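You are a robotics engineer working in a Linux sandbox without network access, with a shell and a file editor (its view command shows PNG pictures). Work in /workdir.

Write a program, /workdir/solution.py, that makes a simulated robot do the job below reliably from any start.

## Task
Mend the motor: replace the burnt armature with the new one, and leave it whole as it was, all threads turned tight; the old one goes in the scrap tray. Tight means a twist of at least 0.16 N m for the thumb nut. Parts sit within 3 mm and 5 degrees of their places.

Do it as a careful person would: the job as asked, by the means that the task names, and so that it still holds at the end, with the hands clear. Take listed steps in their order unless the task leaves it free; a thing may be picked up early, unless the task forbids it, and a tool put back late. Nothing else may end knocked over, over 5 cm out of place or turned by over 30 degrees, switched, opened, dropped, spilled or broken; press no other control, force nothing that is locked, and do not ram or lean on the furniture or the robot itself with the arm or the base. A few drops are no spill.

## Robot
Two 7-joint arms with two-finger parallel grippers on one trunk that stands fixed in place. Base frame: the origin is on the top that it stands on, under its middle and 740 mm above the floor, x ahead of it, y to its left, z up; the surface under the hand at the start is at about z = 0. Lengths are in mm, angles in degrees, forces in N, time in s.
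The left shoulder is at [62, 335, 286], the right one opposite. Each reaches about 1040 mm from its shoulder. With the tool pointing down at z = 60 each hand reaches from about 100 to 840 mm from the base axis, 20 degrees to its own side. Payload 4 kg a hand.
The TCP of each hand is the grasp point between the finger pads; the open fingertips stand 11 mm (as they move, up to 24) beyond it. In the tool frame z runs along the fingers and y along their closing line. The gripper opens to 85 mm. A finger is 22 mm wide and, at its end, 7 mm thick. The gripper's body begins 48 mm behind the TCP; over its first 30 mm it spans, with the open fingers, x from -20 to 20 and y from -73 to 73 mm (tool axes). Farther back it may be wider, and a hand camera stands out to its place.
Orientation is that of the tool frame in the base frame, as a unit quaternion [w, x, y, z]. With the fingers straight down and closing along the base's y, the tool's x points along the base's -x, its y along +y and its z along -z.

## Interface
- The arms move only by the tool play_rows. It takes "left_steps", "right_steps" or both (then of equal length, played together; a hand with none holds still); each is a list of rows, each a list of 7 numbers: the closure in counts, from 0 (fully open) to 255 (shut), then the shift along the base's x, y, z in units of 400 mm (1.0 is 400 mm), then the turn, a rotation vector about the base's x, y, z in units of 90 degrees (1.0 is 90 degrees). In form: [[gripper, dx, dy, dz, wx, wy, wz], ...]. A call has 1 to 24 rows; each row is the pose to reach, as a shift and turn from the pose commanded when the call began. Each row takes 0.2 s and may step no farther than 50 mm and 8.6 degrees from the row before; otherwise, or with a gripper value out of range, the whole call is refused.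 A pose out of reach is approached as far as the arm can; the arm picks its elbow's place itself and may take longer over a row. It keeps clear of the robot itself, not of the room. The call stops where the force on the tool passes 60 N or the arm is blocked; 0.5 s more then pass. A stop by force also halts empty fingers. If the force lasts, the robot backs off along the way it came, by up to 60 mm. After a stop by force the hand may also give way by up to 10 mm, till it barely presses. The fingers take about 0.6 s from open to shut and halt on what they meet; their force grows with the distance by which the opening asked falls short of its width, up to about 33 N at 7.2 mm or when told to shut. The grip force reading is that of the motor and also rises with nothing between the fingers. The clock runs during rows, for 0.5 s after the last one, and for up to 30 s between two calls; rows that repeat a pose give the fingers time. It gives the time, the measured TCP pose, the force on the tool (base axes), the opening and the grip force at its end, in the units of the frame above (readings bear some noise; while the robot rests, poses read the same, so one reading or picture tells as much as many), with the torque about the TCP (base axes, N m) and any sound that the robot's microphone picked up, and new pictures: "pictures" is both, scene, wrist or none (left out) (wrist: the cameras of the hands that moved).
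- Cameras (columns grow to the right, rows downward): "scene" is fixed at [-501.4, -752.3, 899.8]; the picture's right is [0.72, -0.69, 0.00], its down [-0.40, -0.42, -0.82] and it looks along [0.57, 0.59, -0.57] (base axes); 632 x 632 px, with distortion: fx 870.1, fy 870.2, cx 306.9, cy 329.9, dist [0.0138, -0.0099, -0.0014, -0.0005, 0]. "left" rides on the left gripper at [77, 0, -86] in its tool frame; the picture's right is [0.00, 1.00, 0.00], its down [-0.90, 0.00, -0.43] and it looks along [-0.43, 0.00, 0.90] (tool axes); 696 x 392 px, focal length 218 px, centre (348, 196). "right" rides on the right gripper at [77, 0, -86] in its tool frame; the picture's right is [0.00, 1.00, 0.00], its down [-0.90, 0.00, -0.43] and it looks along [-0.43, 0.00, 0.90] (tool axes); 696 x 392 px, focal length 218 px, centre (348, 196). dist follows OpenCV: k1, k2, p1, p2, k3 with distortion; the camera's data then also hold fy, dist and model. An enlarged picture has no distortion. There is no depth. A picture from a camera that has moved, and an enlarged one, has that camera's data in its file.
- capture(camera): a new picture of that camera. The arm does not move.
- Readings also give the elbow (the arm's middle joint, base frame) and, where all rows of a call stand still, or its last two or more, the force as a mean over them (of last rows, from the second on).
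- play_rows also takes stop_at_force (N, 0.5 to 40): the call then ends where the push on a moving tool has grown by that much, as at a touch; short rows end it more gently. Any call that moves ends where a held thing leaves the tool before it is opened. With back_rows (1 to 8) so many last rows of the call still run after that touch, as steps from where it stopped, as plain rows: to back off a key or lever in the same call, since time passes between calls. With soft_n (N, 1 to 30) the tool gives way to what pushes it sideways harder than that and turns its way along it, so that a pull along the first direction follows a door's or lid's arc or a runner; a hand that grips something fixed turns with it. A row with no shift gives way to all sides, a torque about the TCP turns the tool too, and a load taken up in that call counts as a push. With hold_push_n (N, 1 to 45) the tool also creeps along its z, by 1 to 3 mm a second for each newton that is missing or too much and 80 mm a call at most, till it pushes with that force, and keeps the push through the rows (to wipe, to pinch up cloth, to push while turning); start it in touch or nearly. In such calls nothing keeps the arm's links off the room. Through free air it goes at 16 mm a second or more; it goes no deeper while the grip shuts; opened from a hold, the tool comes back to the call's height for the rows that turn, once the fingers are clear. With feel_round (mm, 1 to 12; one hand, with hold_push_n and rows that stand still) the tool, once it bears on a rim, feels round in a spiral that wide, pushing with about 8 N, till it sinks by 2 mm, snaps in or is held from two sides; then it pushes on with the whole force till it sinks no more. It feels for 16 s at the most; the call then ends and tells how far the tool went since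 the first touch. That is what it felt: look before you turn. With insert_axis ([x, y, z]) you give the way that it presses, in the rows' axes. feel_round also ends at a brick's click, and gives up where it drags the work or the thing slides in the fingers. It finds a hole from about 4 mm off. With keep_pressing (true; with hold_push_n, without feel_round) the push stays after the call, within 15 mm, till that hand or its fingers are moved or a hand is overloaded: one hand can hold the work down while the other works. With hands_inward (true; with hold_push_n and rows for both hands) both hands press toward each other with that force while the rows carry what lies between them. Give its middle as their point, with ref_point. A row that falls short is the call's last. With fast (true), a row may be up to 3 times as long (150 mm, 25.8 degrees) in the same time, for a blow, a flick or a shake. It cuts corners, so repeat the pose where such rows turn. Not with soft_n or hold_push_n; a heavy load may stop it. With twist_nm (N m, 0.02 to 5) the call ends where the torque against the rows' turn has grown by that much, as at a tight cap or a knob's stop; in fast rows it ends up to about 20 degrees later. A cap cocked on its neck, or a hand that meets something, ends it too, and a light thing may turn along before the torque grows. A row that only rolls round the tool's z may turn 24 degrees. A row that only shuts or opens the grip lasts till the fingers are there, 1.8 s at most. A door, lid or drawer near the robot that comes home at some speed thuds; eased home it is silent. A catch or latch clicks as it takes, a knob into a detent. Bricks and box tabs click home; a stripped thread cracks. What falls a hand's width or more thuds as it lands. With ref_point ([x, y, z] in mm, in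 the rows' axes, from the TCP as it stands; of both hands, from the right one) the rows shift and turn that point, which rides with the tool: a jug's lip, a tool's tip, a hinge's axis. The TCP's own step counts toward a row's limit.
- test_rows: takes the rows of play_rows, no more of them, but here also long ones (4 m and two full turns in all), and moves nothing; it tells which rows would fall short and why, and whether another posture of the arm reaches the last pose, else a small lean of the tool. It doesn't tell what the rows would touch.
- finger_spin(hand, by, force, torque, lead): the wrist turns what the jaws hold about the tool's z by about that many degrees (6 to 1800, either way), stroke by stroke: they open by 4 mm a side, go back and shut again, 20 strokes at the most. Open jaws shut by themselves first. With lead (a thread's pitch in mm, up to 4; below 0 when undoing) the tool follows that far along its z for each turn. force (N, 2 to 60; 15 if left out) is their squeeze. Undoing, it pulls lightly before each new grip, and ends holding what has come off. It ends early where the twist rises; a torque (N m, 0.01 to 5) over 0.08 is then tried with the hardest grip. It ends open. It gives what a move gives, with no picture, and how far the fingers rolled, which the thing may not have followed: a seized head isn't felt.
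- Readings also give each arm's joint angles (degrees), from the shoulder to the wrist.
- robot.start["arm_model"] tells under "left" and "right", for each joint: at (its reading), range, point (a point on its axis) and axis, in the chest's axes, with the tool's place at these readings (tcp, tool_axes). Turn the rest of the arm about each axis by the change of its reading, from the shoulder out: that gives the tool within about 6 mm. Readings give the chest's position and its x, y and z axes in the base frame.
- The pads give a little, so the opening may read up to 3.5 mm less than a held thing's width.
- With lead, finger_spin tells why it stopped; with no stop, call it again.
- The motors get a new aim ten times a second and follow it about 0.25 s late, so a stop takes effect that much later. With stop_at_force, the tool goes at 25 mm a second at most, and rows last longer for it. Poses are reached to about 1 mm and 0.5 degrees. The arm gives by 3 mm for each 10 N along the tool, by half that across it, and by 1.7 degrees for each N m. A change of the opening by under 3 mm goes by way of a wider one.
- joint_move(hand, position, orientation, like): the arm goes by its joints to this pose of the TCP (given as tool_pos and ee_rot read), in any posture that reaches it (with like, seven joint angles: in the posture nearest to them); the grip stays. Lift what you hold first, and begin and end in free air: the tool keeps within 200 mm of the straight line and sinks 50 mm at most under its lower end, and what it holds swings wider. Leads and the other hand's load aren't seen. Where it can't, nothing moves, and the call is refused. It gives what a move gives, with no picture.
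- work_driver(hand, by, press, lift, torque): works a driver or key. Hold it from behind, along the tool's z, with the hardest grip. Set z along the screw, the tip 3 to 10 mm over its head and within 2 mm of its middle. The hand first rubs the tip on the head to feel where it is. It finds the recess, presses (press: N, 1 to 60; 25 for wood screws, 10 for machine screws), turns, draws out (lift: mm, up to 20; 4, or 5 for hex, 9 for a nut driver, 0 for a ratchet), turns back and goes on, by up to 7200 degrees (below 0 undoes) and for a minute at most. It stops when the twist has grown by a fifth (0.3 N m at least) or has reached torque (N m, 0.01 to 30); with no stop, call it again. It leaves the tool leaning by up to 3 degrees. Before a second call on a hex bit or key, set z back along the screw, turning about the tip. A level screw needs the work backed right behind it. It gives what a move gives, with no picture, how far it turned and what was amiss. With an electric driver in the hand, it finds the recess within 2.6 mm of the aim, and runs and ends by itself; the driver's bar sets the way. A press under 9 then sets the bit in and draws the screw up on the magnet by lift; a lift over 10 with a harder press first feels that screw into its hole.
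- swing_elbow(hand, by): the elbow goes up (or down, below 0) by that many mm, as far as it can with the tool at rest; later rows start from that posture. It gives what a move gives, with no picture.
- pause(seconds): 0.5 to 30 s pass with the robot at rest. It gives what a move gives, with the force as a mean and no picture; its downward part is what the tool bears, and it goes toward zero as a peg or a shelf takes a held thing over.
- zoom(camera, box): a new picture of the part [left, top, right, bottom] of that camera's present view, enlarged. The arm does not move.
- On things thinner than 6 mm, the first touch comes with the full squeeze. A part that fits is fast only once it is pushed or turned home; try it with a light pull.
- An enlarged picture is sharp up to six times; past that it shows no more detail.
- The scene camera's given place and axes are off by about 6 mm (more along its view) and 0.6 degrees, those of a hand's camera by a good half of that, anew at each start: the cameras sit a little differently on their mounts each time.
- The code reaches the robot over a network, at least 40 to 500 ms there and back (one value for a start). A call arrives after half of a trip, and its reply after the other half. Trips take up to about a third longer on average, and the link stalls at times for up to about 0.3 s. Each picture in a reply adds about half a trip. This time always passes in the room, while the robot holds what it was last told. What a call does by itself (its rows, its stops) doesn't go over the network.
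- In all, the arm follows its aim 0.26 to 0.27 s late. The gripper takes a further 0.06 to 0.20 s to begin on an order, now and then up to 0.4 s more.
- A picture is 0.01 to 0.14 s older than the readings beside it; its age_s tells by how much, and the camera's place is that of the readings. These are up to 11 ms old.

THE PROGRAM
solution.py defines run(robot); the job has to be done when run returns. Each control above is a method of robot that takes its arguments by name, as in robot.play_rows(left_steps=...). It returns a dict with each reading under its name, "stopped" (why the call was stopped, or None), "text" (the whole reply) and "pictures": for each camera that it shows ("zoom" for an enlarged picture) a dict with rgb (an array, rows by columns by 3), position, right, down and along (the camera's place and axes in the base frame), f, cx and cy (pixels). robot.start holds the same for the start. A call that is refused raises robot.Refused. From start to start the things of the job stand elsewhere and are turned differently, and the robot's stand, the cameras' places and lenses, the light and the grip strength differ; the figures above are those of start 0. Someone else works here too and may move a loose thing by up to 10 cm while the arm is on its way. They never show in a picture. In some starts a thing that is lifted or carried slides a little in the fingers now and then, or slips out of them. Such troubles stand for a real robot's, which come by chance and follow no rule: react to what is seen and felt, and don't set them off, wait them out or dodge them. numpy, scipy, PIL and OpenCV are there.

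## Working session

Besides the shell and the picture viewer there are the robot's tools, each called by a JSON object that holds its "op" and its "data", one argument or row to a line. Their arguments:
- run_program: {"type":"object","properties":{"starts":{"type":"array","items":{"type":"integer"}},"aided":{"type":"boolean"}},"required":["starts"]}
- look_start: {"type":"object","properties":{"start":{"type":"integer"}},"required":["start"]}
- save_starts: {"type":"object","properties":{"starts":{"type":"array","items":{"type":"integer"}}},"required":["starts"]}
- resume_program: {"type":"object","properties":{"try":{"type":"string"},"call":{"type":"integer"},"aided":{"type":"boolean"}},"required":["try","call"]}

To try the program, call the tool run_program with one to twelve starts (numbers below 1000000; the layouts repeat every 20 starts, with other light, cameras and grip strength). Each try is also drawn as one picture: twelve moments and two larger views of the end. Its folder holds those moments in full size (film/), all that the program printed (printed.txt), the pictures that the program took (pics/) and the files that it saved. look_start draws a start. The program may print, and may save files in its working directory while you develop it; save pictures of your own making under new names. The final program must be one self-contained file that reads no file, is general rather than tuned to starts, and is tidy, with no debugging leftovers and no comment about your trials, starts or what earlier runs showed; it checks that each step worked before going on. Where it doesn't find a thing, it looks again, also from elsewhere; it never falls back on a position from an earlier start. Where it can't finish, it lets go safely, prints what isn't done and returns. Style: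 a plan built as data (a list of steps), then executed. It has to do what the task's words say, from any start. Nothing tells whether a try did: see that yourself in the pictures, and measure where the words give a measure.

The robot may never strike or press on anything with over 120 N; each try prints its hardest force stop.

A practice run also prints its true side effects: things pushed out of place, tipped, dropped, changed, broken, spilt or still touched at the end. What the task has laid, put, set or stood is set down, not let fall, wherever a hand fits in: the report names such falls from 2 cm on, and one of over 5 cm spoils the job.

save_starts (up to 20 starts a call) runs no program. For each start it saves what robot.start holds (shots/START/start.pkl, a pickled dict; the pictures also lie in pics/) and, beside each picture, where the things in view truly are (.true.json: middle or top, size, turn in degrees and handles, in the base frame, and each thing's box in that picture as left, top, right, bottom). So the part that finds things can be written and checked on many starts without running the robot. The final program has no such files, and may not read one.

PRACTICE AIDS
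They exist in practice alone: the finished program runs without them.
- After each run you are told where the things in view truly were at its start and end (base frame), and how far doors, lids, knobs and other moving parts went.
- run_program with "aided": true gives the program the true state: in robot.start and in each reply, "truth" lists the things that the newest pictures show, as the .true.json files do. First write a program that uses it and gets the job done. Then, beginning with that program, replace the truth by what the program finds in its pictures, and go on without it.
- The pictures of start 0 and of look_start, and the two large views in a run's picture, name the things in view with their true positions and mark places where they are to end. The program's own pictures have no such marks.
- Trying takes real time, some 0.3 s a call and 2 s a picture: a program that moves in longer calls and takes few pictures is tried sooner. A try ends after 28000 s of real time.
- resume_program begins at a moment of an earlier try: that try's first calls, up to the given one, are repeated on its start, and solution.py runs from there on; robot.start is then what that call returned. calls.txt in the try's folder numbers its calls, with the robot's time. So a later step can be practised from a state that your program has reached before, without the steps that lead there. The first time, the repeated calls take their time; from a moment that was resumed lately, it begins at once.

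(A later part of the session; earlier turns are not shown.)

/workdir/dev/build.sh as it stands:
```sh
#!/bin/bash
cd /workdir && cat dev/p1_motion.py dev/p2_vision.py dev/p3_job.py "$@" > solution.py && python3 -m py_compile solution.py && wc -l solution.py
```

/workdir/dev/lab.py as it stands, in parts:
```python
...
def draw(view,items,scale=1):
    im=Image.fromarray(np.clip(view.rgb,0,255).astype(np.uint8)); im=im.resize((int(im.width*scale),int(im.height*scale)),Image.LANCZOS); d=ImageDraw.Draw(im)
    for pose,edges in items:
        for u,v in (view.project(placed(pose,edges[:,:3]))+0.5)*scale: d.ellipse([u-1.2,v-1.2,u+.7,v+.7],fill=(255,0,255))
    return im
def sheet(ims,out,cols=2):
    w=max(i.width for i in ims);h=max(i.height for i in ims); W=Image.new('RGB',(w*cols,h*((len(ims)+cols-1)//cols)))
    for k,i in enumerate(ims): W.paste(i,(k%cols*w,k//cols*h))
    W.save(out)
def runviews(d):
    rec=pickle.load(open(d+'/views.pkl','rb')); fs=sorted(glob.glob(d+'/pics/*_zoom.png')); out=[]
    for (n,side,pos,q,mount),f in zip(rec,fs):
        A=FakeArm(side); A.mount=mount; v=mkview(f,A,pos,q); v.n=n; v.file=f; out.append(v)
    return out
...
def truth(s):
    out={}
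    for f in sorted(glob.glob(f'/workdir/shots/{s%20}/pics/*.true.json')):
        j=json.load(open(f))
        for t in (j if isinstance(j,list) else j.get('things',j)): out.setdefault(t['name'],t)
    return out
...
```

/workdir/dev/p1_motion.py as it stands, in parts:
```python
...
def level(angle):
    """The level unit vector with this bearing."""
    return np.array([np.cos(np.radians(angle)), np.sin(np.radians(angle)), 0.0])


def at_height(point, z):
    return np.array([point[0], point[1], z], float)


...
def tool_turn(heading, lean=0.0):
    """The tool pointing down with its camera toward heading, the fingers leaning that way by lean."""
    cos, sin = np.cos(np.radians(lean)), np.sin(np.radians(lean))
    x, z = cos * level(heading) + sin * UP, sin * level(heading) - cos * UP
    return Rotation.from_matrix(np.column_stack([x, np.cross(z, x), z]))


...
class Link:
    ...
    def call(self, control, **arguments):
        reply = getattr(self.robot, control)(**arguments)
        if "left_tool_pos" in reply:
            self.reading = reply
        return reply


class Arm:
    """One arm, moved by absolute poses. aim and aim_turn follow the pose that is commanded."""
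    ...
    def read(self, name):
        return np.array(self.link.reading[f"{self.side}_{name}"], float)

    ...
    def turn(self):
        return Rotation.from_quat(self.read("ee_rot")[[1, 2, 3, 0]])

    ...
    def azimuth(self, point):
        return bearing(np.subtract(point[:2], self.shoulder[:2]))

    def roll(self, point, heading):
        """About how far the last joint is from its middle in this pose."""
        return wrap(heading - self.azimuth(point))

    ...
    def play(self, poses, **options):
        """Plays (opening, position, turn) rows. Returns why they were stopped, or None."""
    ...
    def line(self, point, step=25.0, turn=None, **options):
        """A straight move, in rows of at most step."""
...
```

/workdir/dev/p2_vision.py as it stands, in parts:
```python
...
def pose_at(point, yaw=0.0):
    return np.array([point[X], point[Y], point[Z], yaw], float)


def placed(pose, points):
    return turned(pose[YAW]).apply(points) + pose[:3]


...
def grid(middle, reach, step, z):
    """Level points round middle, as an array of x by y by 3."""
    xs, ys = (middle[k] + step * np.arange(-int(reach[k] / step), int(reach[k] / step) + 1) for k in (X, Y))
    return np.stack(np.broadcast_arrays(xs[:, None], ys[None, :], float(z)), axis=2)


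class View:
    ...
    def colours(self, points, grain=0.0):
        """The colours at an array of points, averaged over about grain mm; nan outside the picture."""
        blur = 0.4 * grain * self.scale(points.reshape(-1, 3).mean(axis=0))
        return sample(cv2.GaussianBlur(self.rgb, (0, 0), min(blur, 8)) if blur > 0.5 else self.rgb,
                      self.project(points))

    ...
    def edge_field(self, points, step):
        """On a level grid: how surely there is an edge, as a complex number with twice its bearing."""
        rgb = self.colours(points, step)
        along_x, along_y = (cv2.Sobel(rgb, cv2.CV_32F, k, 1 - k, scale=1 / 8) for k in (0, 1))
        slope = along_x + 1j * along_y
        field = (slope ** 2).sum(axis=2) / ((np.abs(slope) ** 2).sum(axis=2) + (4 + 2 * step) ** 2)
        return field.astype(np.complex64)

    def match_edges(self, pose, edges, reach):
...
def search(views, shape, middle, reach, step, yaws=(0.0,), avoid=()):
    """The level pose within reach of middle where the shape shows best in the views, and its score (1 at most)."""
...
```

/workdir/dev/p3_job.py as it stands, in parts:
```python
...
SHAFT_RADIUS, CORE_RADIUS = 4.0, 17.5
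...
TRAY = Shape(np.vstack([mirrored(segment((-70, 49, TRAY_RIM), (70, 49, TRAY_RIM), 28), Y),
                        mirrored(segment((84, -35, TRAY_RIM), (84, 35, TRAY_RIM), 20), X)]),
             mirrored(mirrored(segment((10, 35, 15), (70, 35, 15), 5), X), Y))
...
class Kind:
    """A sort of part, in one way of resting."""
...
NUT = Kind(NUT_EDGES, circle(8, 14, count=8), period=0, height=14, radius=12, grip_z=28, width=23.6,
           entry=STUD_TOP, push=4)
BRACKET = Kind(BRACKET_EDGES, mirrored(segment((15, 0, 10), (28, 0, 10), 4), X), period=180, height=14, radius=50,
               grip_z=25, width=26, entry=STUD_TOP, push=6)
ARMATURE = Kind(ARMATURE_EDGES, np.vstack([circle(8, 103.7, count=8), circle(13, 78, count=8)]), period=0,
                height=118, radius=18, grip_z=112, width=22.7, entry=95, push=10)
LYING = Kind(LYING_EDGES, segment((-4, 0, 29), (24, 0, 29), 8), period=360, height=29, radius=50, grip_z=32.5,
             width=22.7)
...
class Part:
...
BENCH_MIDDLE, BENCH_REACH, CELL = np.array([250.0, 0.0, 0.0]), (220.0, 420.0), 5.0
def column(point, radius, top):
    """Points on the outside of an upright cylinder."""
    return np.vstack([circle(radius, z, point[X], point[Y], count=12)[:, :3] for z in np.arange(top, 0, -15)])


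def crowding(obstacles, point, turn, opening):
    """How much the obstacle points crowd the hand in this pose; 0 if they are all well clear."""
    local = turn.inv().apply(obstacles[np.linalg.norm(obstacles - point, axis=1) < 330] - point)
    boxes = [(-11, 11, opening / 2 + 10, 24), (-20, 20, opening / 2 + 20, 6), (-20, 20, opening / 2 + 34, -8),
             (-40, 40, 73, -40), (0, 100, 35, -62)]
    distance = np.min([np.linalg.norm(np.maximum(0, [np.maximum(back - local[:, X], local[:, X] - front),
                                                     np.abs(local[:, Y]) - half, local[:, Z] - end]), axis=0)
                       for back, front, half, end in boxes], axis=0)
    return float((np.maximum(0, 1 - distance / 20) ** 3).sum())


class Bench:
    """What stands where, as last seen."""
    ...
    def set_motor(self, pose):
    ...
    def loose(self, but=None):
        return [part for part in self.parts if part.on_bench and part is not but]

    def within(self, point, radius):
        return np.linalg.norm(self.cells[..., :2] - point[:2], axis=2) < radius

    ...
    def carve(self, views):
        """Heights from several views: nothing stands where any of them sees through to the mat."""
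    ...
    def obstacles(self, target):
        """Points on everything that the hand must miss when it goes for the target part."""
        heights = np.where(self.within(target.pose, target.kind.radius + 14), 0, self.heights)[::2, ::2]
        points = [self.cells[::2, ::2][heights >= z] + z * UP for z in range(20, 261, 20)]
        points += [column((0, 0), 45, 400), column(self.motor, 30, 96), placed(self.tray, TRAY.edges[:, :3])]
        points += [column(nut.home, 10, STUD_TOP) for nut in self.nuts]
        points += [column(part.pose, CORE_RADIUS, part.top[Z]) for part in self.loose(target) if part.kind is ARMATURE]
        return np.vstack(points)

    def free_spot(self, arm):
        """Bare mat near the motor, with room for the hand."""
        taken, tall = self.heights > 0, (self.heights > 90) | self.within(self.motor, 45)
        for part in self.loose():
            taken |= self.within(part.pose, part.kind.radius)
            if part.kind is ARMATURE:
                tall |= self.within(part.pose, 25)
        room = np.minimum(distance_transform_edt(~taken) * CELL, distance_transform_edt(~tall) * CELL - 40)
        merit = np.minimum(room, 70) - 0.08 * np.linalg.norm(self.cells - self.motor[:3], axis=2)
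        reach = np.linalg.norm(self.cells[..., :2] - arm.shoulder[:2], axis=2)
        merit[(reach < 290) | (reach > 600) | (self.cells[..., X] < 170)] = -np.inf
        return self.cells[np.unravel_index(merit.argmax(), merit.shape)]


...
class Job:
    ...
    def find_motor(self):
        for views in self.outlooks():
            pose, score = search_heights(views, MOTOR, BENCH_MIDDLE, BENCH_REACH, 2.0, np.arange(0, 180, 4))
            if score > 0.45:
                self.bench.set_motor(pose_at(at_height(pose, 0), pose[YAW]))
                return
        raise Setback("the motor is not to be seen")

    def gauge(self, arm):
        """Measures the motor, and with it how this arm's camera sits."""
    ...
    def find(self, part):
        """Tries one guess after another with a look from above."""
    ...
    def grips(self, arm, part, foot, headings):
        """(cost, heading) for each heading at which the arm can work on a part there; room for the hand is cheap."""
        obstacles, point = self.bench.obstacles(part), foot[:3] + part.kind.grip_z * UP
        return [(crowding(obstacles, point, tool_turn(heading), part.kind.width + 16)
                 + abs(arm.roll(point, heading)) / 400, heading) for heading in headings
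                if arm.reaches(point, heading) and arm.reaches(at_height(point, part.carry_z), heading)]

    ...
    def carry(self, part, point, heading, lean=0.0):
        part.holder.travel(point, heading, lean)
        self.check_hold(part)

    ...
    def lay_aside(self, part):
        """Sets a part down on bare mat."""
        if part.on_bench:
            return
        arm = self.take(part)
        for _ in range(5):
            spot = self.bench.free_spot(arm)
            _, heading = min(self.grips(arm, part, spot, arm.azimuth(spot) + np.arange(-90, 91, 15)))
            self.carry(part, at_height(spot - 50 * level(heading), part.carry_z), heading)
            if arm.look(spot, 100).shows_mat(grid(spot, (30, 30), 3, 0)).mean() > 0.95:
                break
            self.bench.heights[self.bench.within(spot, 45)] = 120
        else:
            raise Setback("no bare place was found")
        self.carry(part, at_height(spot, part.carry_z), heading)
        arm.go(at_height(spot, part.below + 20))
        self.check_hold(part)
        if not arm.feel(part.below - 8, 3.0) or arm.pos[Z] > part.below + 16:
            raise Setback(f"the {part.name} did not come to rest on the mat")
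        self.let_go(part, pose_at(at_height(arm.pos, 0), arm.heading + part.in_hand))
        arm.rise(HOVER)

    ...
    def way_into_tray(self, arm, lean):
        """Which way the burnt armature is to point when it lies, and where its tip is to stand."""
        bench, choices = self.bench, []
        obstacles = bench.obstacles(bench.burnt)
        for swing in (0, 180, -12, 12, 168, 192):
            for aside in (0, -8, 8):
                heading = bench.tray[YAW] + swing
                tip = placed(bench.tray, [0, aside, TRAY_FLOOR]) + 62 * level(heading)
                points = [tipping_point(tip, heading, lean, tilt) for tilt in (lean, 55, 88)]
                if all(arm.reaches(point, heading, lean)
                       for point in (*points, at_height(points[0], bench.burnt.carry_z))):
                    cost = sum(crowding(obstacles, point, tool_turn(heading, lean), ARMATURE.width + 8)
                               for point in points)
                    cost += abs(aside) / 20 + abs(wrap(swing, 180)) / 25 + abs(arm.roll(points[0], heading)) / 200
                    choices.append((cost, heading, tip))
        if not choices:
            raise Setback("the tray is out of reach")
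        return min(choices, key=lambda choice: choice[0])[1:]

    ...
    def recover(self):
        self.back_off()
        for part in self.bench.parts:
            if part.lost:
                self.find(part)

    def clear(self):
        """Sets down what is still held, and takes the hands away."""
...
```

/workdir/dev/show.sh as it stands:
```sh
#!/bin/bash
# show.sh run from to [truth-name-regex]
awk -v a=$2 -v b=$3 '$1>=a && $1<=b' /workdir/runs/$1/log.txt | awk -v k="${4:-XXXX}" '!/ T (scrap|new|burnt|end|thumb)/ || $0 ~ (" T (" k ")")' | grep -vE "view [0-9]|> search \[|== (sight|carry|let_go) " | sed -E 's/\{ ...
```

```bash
        bench = self.bench
        first, second = bench.nuts
        return [
            ("find the motor", self.find_motor),
            ("gauge the left camera", self.gauge, self.left),
            ("gauge the right camera", self.gauge, self.right),
            ("find the new armature", self.find, bench.new),
            ("unscrew the first nut", self.unscrew, first),
            ("lay the first nut aside", self.lay_aside, first),
            ("unscrew the second nut", self.unscrew, second),
            ("lay the second nut aside", self.lay_aside, second),
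            ("lay the end bracket aside", self.lay_aside, bench.bracket),
            ("look at the new armature again", self.find, bench.new),
            ("look over the bench", self.survey),
            ("put the burnt armature in the tray", self.scrap, bench.burnt),
            ("put the new armature in", self.seat, bench.new),
            ("put the end bracket on", self.seat, bench.bracket),
            ("set the first nut on its stud", self.seat, first),
            ("tighten the first nut", self.tighten, first),
            ("set the second nut on its stud", self.seat, second),
            ("tighten the second nut", self.tighten, second),
            ("take the hands away", self.clear),
        ]


def carry_out(robot, name, action, mend):
    """Tries a step till it works, mending in between. Tells whether it did."""
    for attempt in range(ATTEMPTS):
        try:
            if attempt:
                mend()
            action()
            return True
        except (Setback, robot.Refused) as trouble:
            print(f"{name}: {trouble}")
    return False


def run(robot):
    job = Job(robot)
    plan = job.plan()
    for number, (name, step, *arguments) in enumerate(plan):
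        if not carry_out(robot, name, partial(step, *arguments), job.recover):
            carry_out(robot, "let go safely", job.clear, job.back_off)
            print("Not done:", "; ".join(entry[0] for entry in plan[number:]))
            return
    print("The motor is mended.")
E
sed -i 's/^from typing import Callable/from functools import partial\nfrom typing import Callable/' dev/p1_motion.py
sed -i 's/"use", "outlooks", "plan", "best_heading", "grip_headings", "check_hold", "regrip"/"use", "outlooks", "surveys", "guesses", "plan", "grips", "check_hold", "regrip"/' dev/hook.py
sed -n 12,35p dev/p1_motion.py
cat > /tmp/spots.py <<'E'
import sys,time
exec(open('/workdir/dev/lab.py').read())
ims=[]
class A: shoulder=np.array([62,-335,286.])
for d in sorted(glob.glob('/workdir/runs/017_*')+glob.glob('/workdir/runs/016_*')):
    s=int(d.split('start')[1]); T=truth(s); V=runviews(d)
    big=[v for v in V if abs(v.tcp[2]-340)<8 and v.arm.side=='right'][3:6]
    b=Bench(); b.set_motor(pose_at([*T['end bracket']['centre'][:2],0],90))
    b.tray,ts=search(big, TRAY, BENCH_MIDDLE, BENCH_REACH, 2.0, np.arange(0, 180, 2))
    b.carve(big); av=[]; sc=[]
    for k in range(2):
        p,q=search(big,Shape(ARMATURE.edges,ARMATURE.spots),BENCH_MIDDLE,BENCH_REACH,1.5,(0.,),av); av.append(p); sc.append(round(q,2))
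    b.new.pose=av[0]; print(s,round(ts,2),sc,round(apart(av[0],T['new armature']['centre']),1),end=' ')
    G=grid(BENCH_MIDDLE,BENCH_REACH,2,0)
    top=np.nan_to_num(big[1].colours(G)); im=Image.fromarray(top.astype(np.uint8)[::-1,::-1]); D=ImageDraw.Draw(im)
    for part in (*b.nuts,b.bracket):
        sp=b.free_spot(A); part.pose=pose_at(sp); u,v=(420-sp[1])/2,(470-sp[0])/2; r=part.kind.radius/2
        D.ellipse([u-r,v-r,u+r,v+r],outline=(255,0,255)); print(sp[:2],end=' ')
    print(); D.text((2,2),str(s)); ims.append(im)
sheet(ims,'/workdir/pics/spots.png',3)
E
python3 /tmp/spots.py
```

```text
from scipy.optimize import least_squares
from scipy.spatial.transform import Rotation

X, Y, Z, YAW = range(4)
UP = np.array([0.0, 0.0, 1.0])


class Setback(Exception):
    """A step did not work; the step may be begun again."""


def wrap(angle, period=360.0):
    """The smallest turn that does the same as angle to a thing that looks the same after each period."""
    return (angle + period / 2) % period - period / 2


def bearing(vector):
    return float(np.degrees(np.arctan2(vector[1], vector[0])))


def level(angle):
    """The level unit vector with this bearing."""
    return np.array([np.cos(np.radians(angle)), np.sin(np.radians(angle)), 0.0])

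32 0.94 [0.4, 0.22] 4.6 [325.  30.] [340. 105.] [ 340. -235.] 
33 0.96 [0.7, 0.21] 1.4 [ 335. -130.] [340. -60.] [ 340. -250.] 
40 0.93 [0.64, 0.21] 1.5 [ 325. -125.] [320.  15.] [330. -65.] 
41 0.88 [0.69, 0.24] 0.5 [ 325. -125.] [330. -60.] [ 335. -235.] 
42 0.97 [0.71, 0.25] 0.5 [340.  50.] [ 320. -195.] [325. -35.] 
43 0.85 [0.65, 0.25] 1.6 [330. -35.] [ 315. -180.] [335.  75.] 
44 0.96 [0.54, 0.25] 1.6 [290. -85.] [ 300. -165.] [335. -15.] 
45 0.93 [0.72, 0.19] 1.4 [325. 130.] [330. -35.] [ 330. -165.] 
47 0.93 [0.75, 0.22] 1.1 [335. -20.] [335. 100.] [330.  40.] 
48 0.92 [0.67, 0.24] 1.0 [335. -80.] [335.  55.] [ 330. -205.] 
49 0.93 [0.68, 0.22] 0.5 [355. 100.] [300.   5.] [355. 155.] 
50 0.95 [0.59, 0.22] 0.7 [320.   5.] [ 340. -420.] [325. -45.] 
51 0.94 [0.65, 0.22] 1.0 [305. 105.] [275.  50.] [350. 150.] 
54 0.88 [0.56, 0.23] 0.7 [ 330. -210.] [335. 190.] [ 335. -150.] /workdir/solution.py:350: RuntimeWarning: invalid value encountered in divide
  """On a level grid: how surely there is an edge, as a complex number with twice its bearing."""
```

View /workdir/pics/spots.png

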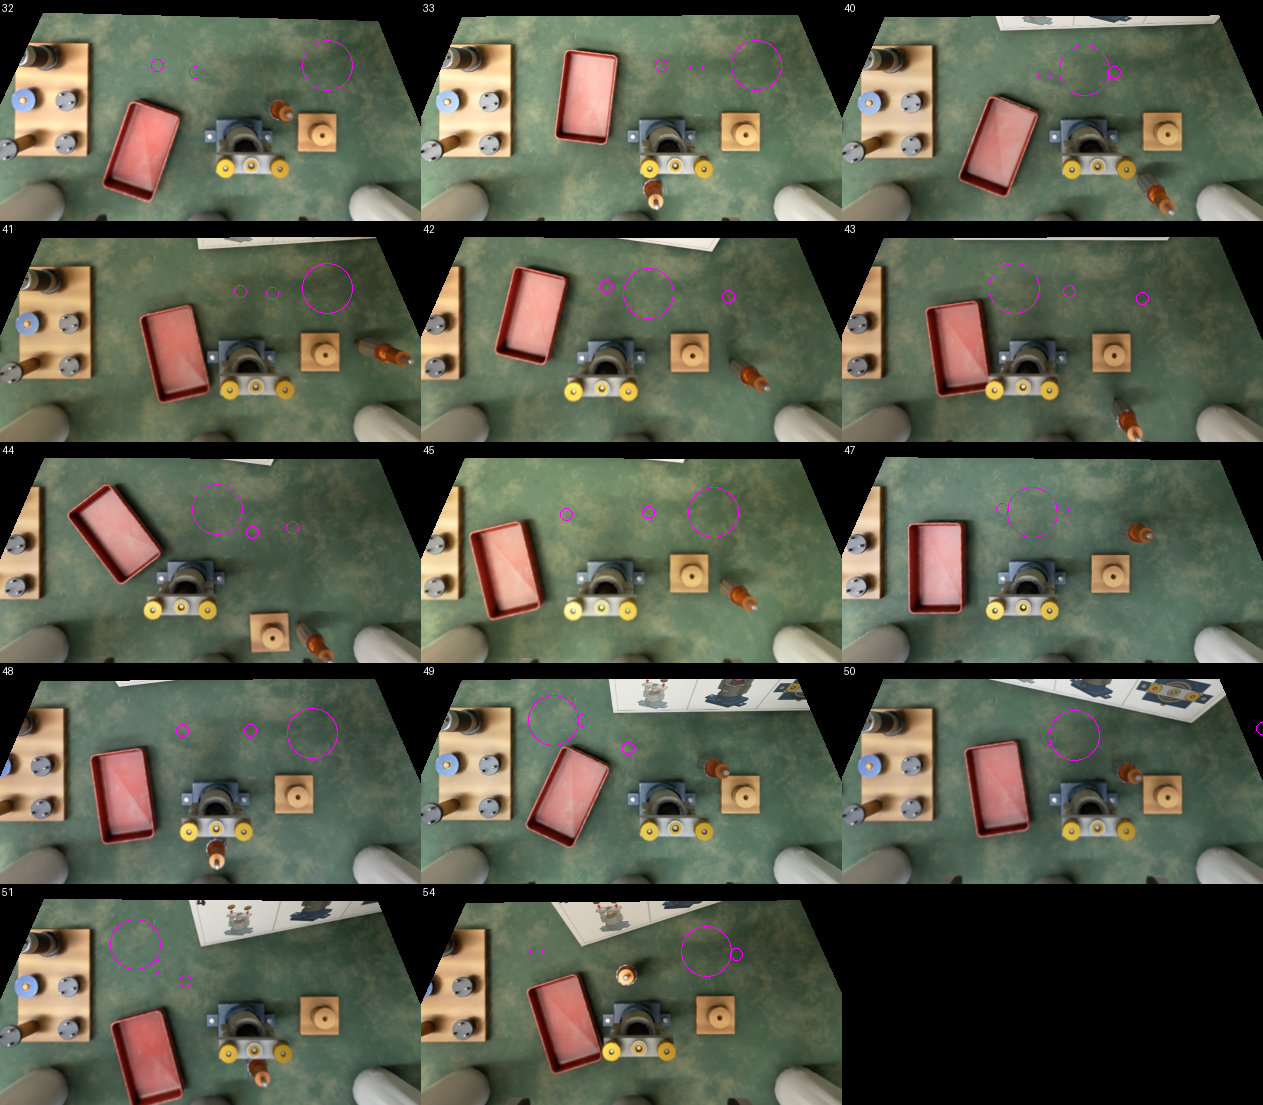

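```bash
cd /workdir && python3 - <<'E'
p='dev/p2_vision.py'; s=open(p).read()
s=s.replace('''        field = (slope ** 2).sum(axis=2) / ((np.abs(slope) ** 2).sum(axis=2) + (4 + 2 * step) ** 2)
        return field.astype(np.complex64)
''','''        weight = 1 / ((np.abs(slope) ** 2).sum(axis=2) + (4 + 2 * step) ** 2)
        return (weight * (slope ** 2).sum(axis=2)).astype(np.complex64)
''')
open(p,'w').write(s)
p='dev/p3_job.py'; s=open(p).read()
a=s.index("    def free_spot("); b=s.index("\n\n# ----",a)
s=s[:a]+'''    def free_spot(self, arm, part):
        """Bare mat near the motor, with room for the part and the hand. The best is kept for the bracket."""
        taken, tall = self.heights > 0, (self.heights > 90) | self.within(self.motor, 45)
        for other in self.loose():
            taken |= self.within(other.pose, other.kind.radius)
            if other.kind is ARMATURE:
                tall |= self.within(other.pose, 25)
        if part.kind is NUT and not self.bracket.on_bench:
            taken |= self.within(self.free_spot(arm, self.bracket), BRACKET.radius)
        room = np.minimum(distance_transform_edt(~taken) * CELL - part.kind.radius,
                          (distance_transform_edt(~tall) * CELL - 45) / 2)
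        merit = np.minimum(room, 30) - 0.04 * np.linalg.norm(self.cells - self.motor[:3], axis=2)
        reach = np.linalg.norm(self.cells[..., :2] - arm.shoulder[:2], axis=2)
        central = (np.abs(self.cells - BENCH_MIDDLE)[..., :2] <= np.subtract(BENCH_REACH, 110)).all(axis=2)
        merit[(reach < 290) | (reach > 600) | ~central] = -np.inf
        return self.cells[np.unravel_index(merit.argmax(), merit.shape)]
'''+s[b:]
s=s.replace("self.bench.free_spot(arm)","self.bench.free_spot(arm, part)")
s=s.replace('''        points += [column(part.pose, CORE_RADIUS, part.top[Z]) for part in self.loose(target) if part.kind is ARMATURE]
''','''        points += [column(part.pose, CORE_RADIUS, part.top[Z]) if part.kind is ARMATURE
                   else placed(part.pose, part.kind.edges[::4, :3]) for part in self.loose(target)]
''')
s=s.replace('''def crowding(obstacles, point, turn, opening):
    """How much the obstacle points crowd the hand in this pose; 0 if they are all well clear."""
    local = turn.inv().apply(obstacles[np.linalg.norm(obstacles - point, axis=1) < 330] - point)
    boxes = [(-11, 11, opening / 2 + 10, 24), (-20, 20, opening / 2 + 20, 6), (-20, 20, opening / 2 + 34, -8),
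             (-40, 40, 73, -40), (0, 100, 35, -62)]
''','''def crowding(obstacles, point, turn, kind):
    """How much the obstacle points crowd the hand, open round a part, in this pose; 0 if they are all well clear."""
    local = turn.inv().apply(obstacles[np.linalg.norm(obstacles - point, axis=1) < 330] - point)
    pad = kind.width / 2 + 8
    boxes = [(-kind.radius, kind.radius, pad + 10, 24), (-20, 20, pad + 20, 6), (-20, 20, pad + 34, -8),
             (-40, 40, 73, -40), (0, 100, 35, -62)]     # in the tool's axes: x from and to, y either way, z up to
''')
s=s.replace('''        return [(crowding(obstacles, point, tool_turn(heading), part.kind.width + 16)
                 + abs(arm.roll(point, heading)) / 400, heading) for heading in headings
''','''        return [(crowding(obstacles, point, tool_turn(heading), part.kind) + abs(arm.roll(point, heading)) / 400,
                 heading) for heading in headings
''')
s=s.replace('''                    cost = sum(crowding(obstacles, point, tool_turn(heading, lean), ARMATURE.width + 8)
                               for point in points)
''','''                    cost = sum(crowding(obstacles, point, tool_turn(heading, lean), ARMATURE) for point in points)
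''')
s=s.replace("points += [column((0, 0), 45, 400),","points += [column((0, 0), 55, 400),")
open(p,'w').write(s)
E
cat > /tmp/spots.py <<'E'
import sys,time
exec(open('/workdir/dev/lab.py').read())
ims=[]
A=Arm.__new__(Arm); A.shoulder=np.array([62,-335,286.])
J=Job.__new__(Job)
for d in sorted(glob.glob('/workdir/runs/017_*')+glob.glob('/workdir/runs/016_*')):
    s=int(d.split('start')[1]); T=truth(s); V=runviews(d)
    big=[v for v in V if abs(v.tcp[2]-340)<8 and v.arm.side=='right'][3:6]
    J.bench=b=Bench(); b.set_motor(pose_at([*T['end bracket']['centre'][:2],0],90))
    b.tray,ts=search(big, TRAY, BENCH_MIDDLE, BENCH_REACH, 3.0, np.arange(0, 180, 3))
    b.carve(big); b.new.pose=pose_at([*T['new armature']['centre'][:2],0]); print(s,end=' ')
    G=grid(BENCH_MIDDLE,BENCH_REACH,2,0)
    top=np.nan_to_num(big[1].colours(G)); im=Image.fromarray(top.astype(np.uint8)[::-1,::-1]); D=ImageDraw.Draw(im)
    uv=lambda p:((420-p[1])/2,(470-p[0])/2)
    for part in (*b.nuts,b.bracket):
        sp=b.free_spot(A,part); c,h=min(J.grips(A,part,sp,A.azimuth(sp) + np.arange(-90, 91, 15))); part.pose=pose_at(sp,h)
        for p in placed(part.pose,part.kind.edges[:,:3]): D.point(uv(p),fill=(255,0,255))
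        D.line([uv(sp+73*level(h+90)),uv(sp-73*level(h+90))],fill=(255,255,0)); D.line([uv(sp),uv(sp+100*level(h))],fill=(0,255,255)); print(sp[:2],round(c,1),end=' ')
    print(); D.text((2,2),str(s)); ims.append(im)
sheet(ims,'/workdir/pics/spots.png',3)
E
python3 /tmp/spots.py
```

```text
32 [315.  95.] 0.2 [ 340. -235.] 0.1 [335.   5.] 0.0 
33 [140.  90.] 0.2 [340. -25.] 0.0 [ 335. -125.] 0.0 
40 [310.  40.] 0.2 [325. -10.] 0.1 [ 325. -125.] 0.1 
41 [340. 105.] 1.8 [140. 150.] 0.0 [ 325. -125.] 0.1 
42 [140. 180.] 0.1 [340.  50.] 0.1 [325. -40.] 0.0 
43 [335.  95.] 0.1 [ 330. -160.] 0.1 [330. -35.] 0.0 
44 [145. 180.] 0.2 [185. 225.] 0.6 [305. -65.] 0.0 
45 [330. -35.] 0.0 [340.  20.] 0.1 [330. 115.] 0.0 
47 [335. 105.] 0.0 [335.  60.] 0.1 [325. -25.] 0.0 
48 [330.  65.] 0.0 [340.  15.] 0.1 [335. -75.] 0.0 
49 [345. 105.] 0.2 [140.  50.] 1.9 [310. -15.] 9.3 
50 [350. 140.] 4.7 [355. 100.] 6.2 [325. -10.] 0.2 
51 [260.  55.] 0.1 [255. 155.] 6.1 [335. 115.] 0.0 
54 [320. 185.] 0.1 [140. 205.] 1.9 [ 330. -200.] 0.1 
```

View /workdir/pics/spots.png

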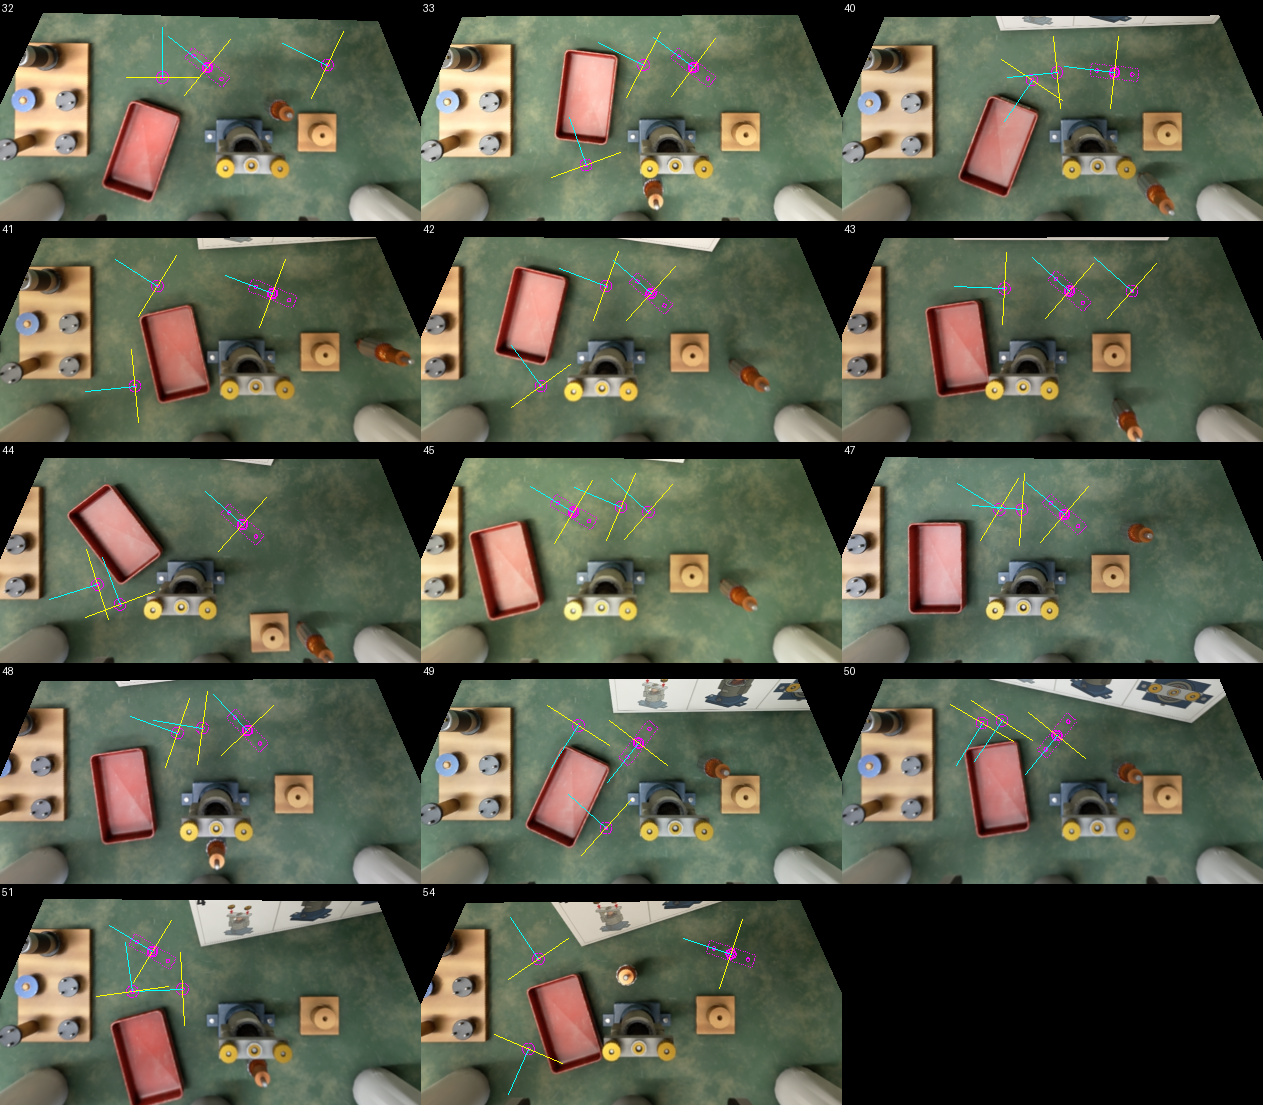

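```bash
cd /workdir && python3 - <<'E'
p='dev/p3_job.py'; s=open(p).read()
s=s.replace('''        central = (np.abs(self.cells - BENCH_MIDDLE)[..., :2] <= np.subtract(BENCH_REACH, 110)).all(axis=2)
        merit[(reach < 290) | (reach > 600) | ~central] = -np.inf
''','''        central = (self.cells[..., X] >= 175) & (self.cells[..., X] <= 360) & (np.abs(self.cells[..., Y]) <= 310)
        merit[(reach < 290) | (reach > 600) | ~central] = -np.inf
''')
open(p,'w').write(s)
E
python3 /tmp/spots.py
cat > dev/t_drop.py <<'E'

def run(robot):
    job = Job(robot); b = job.bench
    job.find_motor(); job.gauge(job.left); job.gauge(job.right); job.find(b.new)
    def tr():
        job.link.call("pause", seconds=1.5)
        r = job.link.call("capture", camera="scene")
        return [(t["centre"], t["yaw"], t["tilt"]) for t in r["truth"] if t["name"] == "new armature"]
    for k in range(3):
        if not carry_out(robot, "take", partial(job.take, b.new), job.recover): return
        arm = b.new.holder
        print("held", tr(), arm.pos)
        if k == 2: break
        spot = b.free_spot(arm, b.bracket)
        job.carry(b.new, at_height(spot + [0, -40, 0], b.new.carry_z - 60 * k), arm.azimuth(spot))
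        arm.play([(20 if i < 2 else 40, arm.aim + [0, 12 * i, 0], arm.aim_turn) for i in range(1, 6)])
        b.new.holder, b.new.lost = None, True
        print("dropped", tr())
        try: job.recover()
        except Setback as e: print(e); return
        print("found", b.new.kind is LYING, b.new.pose)
E
dev/build.sh dev/hook.py dev/t_drop.py
```

```text
32 [315.  95.] 0.2 [ 340. -235.] 0.1 [335.   5.] 0.0 
33 [340. -25.] 0.0 [ 340. -250.] 0.1 [ 335. -125.] 0.0 
40 [310.  40.] 0.2 [325. -10.] 0.1 [ 325. -125.] 0.1 
41 [340. 105.] 1.8 [325.  -5.] 0.1 [ 325. -125.] 0.1 
42 [340.  50.] 0.1 [ 315. -175.] 0.1 [325. -40.] 0.0 
43 [335.  95.] 0.1 [ 330. -160.] 0.1 [330. -35.] 0.0 
44 [175. 220.] 0.3 [340.  40.] 0.1 [305. -65.] 0.0 
45 [330. -35.] 0.0 [340.  20.] 0.1 [330. 115.] 0.0 
47 [335. 105.] 0.0 [335.  60.] 0.1 [325. -25.] 0.0 
48 [330.  65.] 0.0 [340.  15.] 0.1 [335. -75.] 0.0 
49 [345. 105.] 0.2 [345. 150.] 8.0 [310. -15.] 9.3 
50 [350. 140.] 4.7 [355. 100.] 6.2 [325. -10.] 0.2 
51 [260.  55.] 0.1 [255. 155.] 6.1 [335. 115.] 0.0 
54 [320. 185.] 0.1 [ 325. -110.] 8.6 [ 330. -200.] 0.1 
1249 solution.py
```

{"op": "run_program", "data": {
  "starts": [42],
  "aided": true
}}

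```text
start 42: the program ran to its end; ended at 215 s after 131 calls; force stops 0; side effects: none; picture: runs/019_start42/film.png
truly, at the start (base frame, mm): new armature middle [190.0, -197.0, 59.0], turned 88.0 degrees; end bracket middle [200.0, 40.0, 129.0], turned -90.0 degrees; thumb nut middle [200.0, 76.0, 139.0], turned -90.0 degrees; thumb nut middle [200.0, 4.0, 139.0], turned -90.0 degrees; burnt armature middle [200.0, 40.0, 75.0], turned -90.0 degrees; scrap tray top [286.0, 190.0, 4.0], turned -104.0 degrees; scrap tray middle [286.0, 190.0, 14.0], turned -104.0 degrees; motor leaflet middle [535.0, 35.0, 133.0], turned -98.0 degrees; drill motor middle [350.0, 405.0, 53.0], turned 90.0 degrees; planet carrier middle [270.0, 365.0, 28.0], turned 140.0 degrees; planet carrier middle [190.0, 365.0, 28.0], turned 115.0 degrees; wooden armature block middle [210.0, -115.0, 14.0], turned -90.0 degrees; wooden parts board middle [270.0, 405.0, 28.0], turned -90.0 degrees; thrust washer middle [270.0, 445.0, 27.0], turned 90.0 degrees; output spindle middle [190.0, 445.0, 43.0], turned 90.0 degrees
truly, at the end (base frame, mm): new armature middle [310.0, 0.0, 17.0], turned -172.0 degrees; end bracket middle [200.0, 40.0, 129.0], turned -90.0 degrees; thumb nut middle [200.0, 76.0, 139.0], turned -90.0 degrees; thumb nut middle [200.0, 4.0, 139.0], turned -90.0 degrees; burnt armature middle [200.0, 40.0, 75.0], turned -90.0 degrees; scrap tray top [286.0, 190.0, 4.0], turned -104.0 degrees; scrap tray middle [286.0, 190.0, 14.0], turned -104.0 degrees; wooden armature block middle [210.0, -115.0, 14.0], turned -90.0 degrees; motor leaflet middle [535.0, 35.0, 133.0], turned -98.0 degrees; planet carrier middle [270.0, 365.0, 28.0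], turned 140.0 degrees; drill motor middle [350.0, 405.0, 53.0], turned 90.0 degrees; planet carrier middle [190.0, 365.0, 28.0], turned 115.0 degrees; gearbox leaflet middle [549.0, 580.0, 133.0], turned -90.0 degrees; wooden parts board middle [270.0, 405.0, 28.0], turned -90.0 degrees; thrust washer middle [270.0, 445.0, 27.0], turned 90.0 degrees; output spindle middle [190.0, 445.0, 43.0], turned 90.0 degrees
held [([190.0, -199.0, 219.0], 88.0, 0)] [ 189.9 -198.6  271.7]
dropped [([310.0, 0.0, 17.0], -172.0, 90)]
found True [305.36491633  35.01838382   0.         -81.66679746]
take: the new armature is not where it was
take: the new armature is not where it was
take: the new armature is not where it was
take: the new armature is not where it was
take: the new armature is not where it was
take: the new armature is not where it was
```

```bash
cd /workdir && W=170 dev/show.sh 019_start42 56 84 XX | grep -v "play\|^ *[0-9]* [0-9.]* [lr] " ; grep "> search \[" runs/019_start42/log.txt | awk '$1>60 && $1<80'; cat > /tmp/v.py <<'E'
exec(open('/workdir/dev/lab.py').read())
V=[v for v in runviews('/workdir/runs/019_start42') if 68<v.n<86]
print([(v.n,v.tcp) for v in V])
P=pose_at((305.4,35,0),-81.7)
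sheet([draw(v,[(P,LYING.edges)],1) for v in V[:6]],'/workdir/pics/a.png',3)
E
python3 /tmp/v.py
```

```text
 61 118.4 == lift ['left', 'new armature', '']
 63 122.4 pause r 0 [463.4, -401.6, 379.6] F [-0.5, 0.6, -0.8] T [-0.02, 0.01, -0.01] gap 85.3 0.0 J [-11, 13, -1, 78, 0, 89, 0] 
 64 122.4 captu s 0 None F None T None gap None None J nan ['taken']
 67 127.9 pause r 0 [463.4, -401.5, 379.6] F [0.9, 0.4, -0.3] T [-0.01, -0.02, 0] gap 85.3 0.0 J [-11, 13, -1, 78, 0, 89, 0] 
 68 127.9 captu s 0 None F None T None gap None None J nan ['taken']
 68 127.9 == recover []
 68 127.9 == back_off []
 68 127.9 == find ['new armature']
 70 132.2 joint l 0 [463.7, 401.7, 380] F [0.9, 0.2, 0.3] T [-0.01, 0.01, 0.04] gap 40.7 0.0 J [-10, 13, 1, 78, -0, 89, 1] 
 72 135.6 > refine [[179.14, -198.63, 0, 0], 0]
 74 139.0 joint r 0 [463.9, -401.6, 379.5] F [-0.2, 0.3, -0.8] T [0, 0, 0.02] gap 85.3 0.1 J [-10, 13, 1, 78, -0, 89, 0] 
 82 150.7 > refine [[305.36, 35.02, 0, -81.67], 0.65]
 82 150.7 == take ['new armature']
 82 150.7 == stand_up ['new armature']
 82 150.7 == reach_round ['new armature']
 82 150.7 == approach ['new armature']
 84 153.0 > refine [[305.86, 36.53, 0, -82.35], 0.72]
  72  135.6    > search [[179.42, -198.23, 0.0, 0.0], 0.07]
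[(72, array([ 269.6, -113.8,  299.2])), (76, array([ 308.6, -249.3,  340.4])), (78, array([253.1, -50. , 342. ])), (80, array([254.3, 150.3, 340.8])), (82, array([306.8,  36.5, 299. ])), (84, array([304.4,  33.3, 189.9]))]
```

View /workdir/pics/a.png

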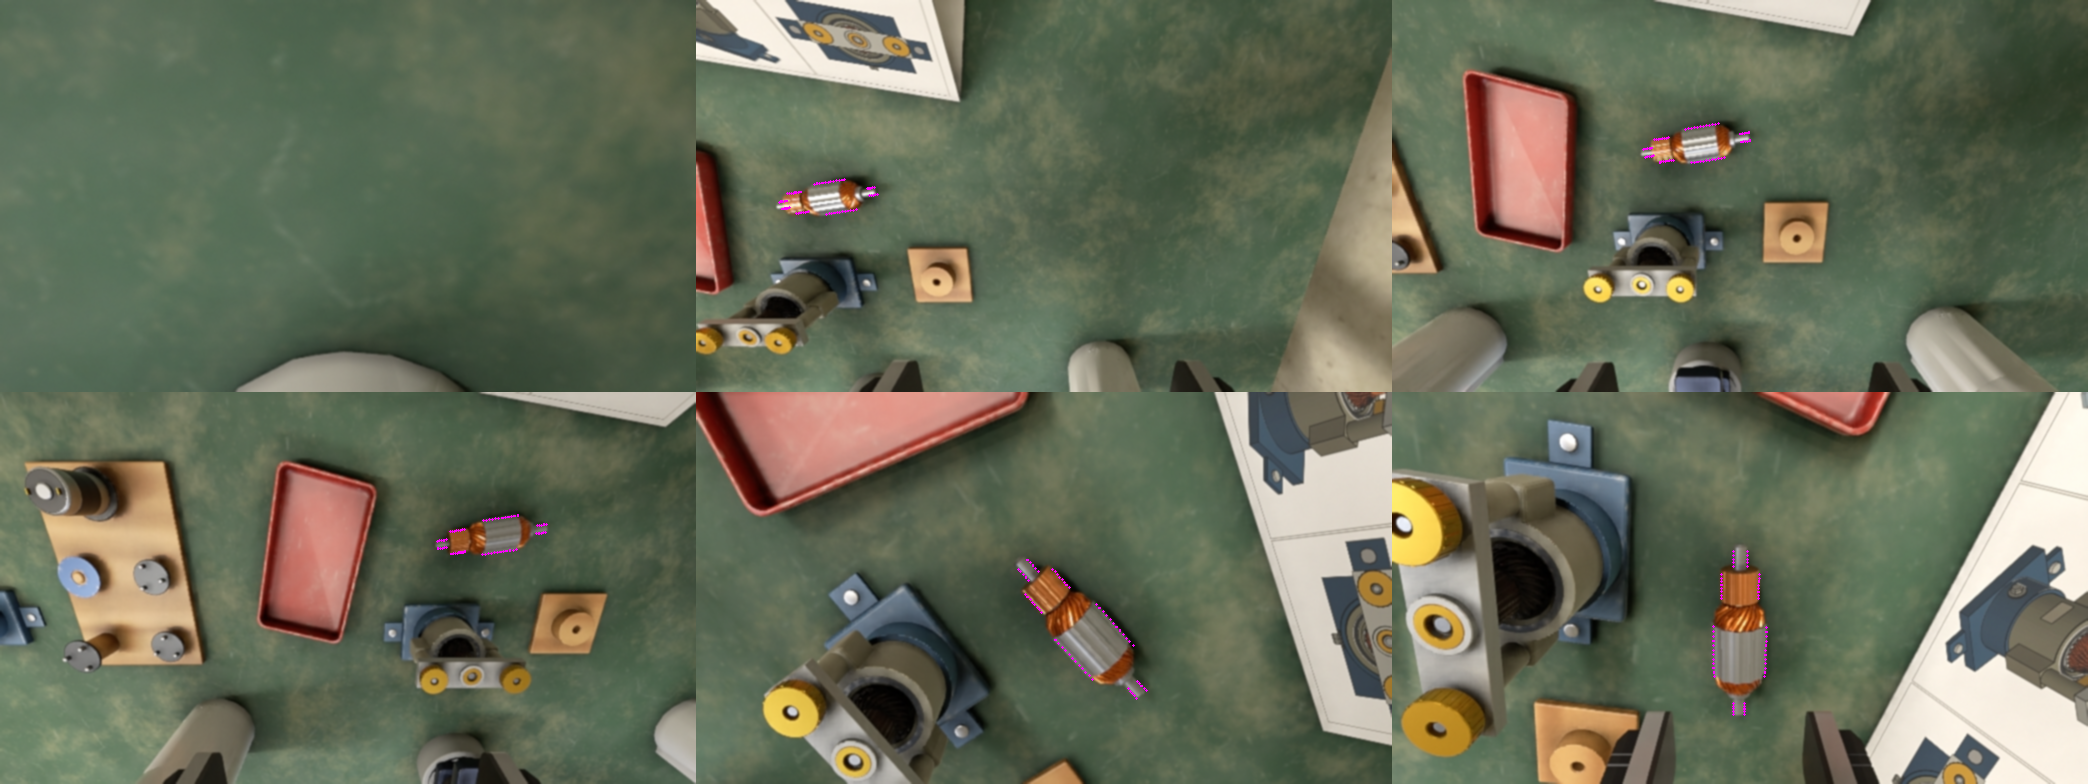

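```bash
cd /workdir && W=150 dev/show.sh 019_start42 84 98 XX | grep -v "== " ; cat > /tmp/v.py <<'E'
exec(open('/workdir/dev/lab.py').read())
V=[v for v in runviews('/workdir/runs/019_start42') if 83<v.n<92]
print([(v.n,v.tcp) for v in V])
P=pose_at((305.86,36.53,0),-82.35)
sheet([draw(v,[(P,LYING.edges)],1) for v in V[:2]],'/workdir/pics/a.png',2)
E
python3 /tmp/v.py
```

```text
 84 153.0 > refine [[305.86, 36.53, 0, -82.35], 0.72]
 85 154.9 r 6 [305.2, 36.2, 60.9] F [0.5, 0, 0] T [-0.01, 0, -0.02] gap 38.7 0.0 J [28, 46, -45, 105, 43, 48, 4] 
 86 154.9 > refine [[305.5, 33.12, 0, -81.85], 0.52]
 86 154.9 !! sight Setback('the new armature is not where it was')
 86 154.9 !! reach_round Setback('the new armature is not where it was')
 86 154.9 !! stand_up Setback('the new armature is not where it was')
 86 154.9 !! take Setback('the new armature is not where it was')
 87 158.2 r 13 [305.3, 36.7, 191.5] F [0.4, -0.2, 0] T [0.01, -0.02, 0.03] gap 38.7 0.0 J [22, 36, -55, 96, 32, 65, 13] 
 88 159.5 r 3 [303.5, 38.7, 302] F [1.1, -0.1, -0.2] T [0.07, 0.01, 0] gap 38.7 0.2 J [20, 30, -60, 83, 26, 82, 18] 
 89 161.7 r 8 [306.3, 37.9, 298.8] F [-0.7, 0.8, -0.1] T [0.02, 0, 0.06] gap 38.7 0.1 J [25, 26, -48, 84, 19, 79, -17] 
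 90 161.7 > refine [[305.83, 36.06, 0, -81.76], 0.7]
 91 164.0 r 8 [306.2, 36.7, 188.6] F [0.6, 0.6, 0.4] T [-0.03, 0.03, -0.02] gap 38.7 0.0 J [22, 36, -55, 96, 32, 65, 13] 
 92 164.0 > refine [[306.12, 36.15, 0, -82.41], 0.72]
 93 165.9 r 6 [306.3, 36.7, 60.7] F [0.2, -0.7, 0.4] T [-0.02, -0.03, -0.04] gap 38.7 0.0 J [28, 46, -45, 105, 44, 48, 3] 
 94 165.9 > refine [[305.41, 32.64, 0, -81.86], 0.43]
 94 165.9 !! sight Setback('the new armature is not where it was')
 94 165.9 !! reach_round Setback('the new armature is not where it was')
 94 165.9 !! stand_up Setback('the new armature is not where it was')
 94 165.9 !! take Setback('the new armature is not where it was')
 95 169.2 r 13 [306.7, 35.9, 190.3] F [-0.4, 0, 0.1] T [0, 0.01, -0.02] gap 38.7 0.1 J [21, 36, -55, 96, 32, 65, 12] 
 96 170.4 r 3 [308, 39.7, 299.4] F [-0.1, -0.7, 0.7] T [0.04, 0.05, 0.03] gap 38.7 0.1 J [20, 30, -60, 83, 26, 82, 18] 
 97 172.6 r 8 [306.4, 36.5, 300.8] F [0.3, -0.2, -0.2] T [0.03, -0.04, 0.03] gap 38.7 0.1 J [25, 26, -48, 84, 19, 79, -18] 
 98 172.6 > refine [[305.8, 35.73, 0, -81.8], 0.68]
[(84, array([304.4,  33.3, 189.9])), (86, array([305.2,  36.2,  60.9])), (90, array([306.3,  37.9, 298.8]))]
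```

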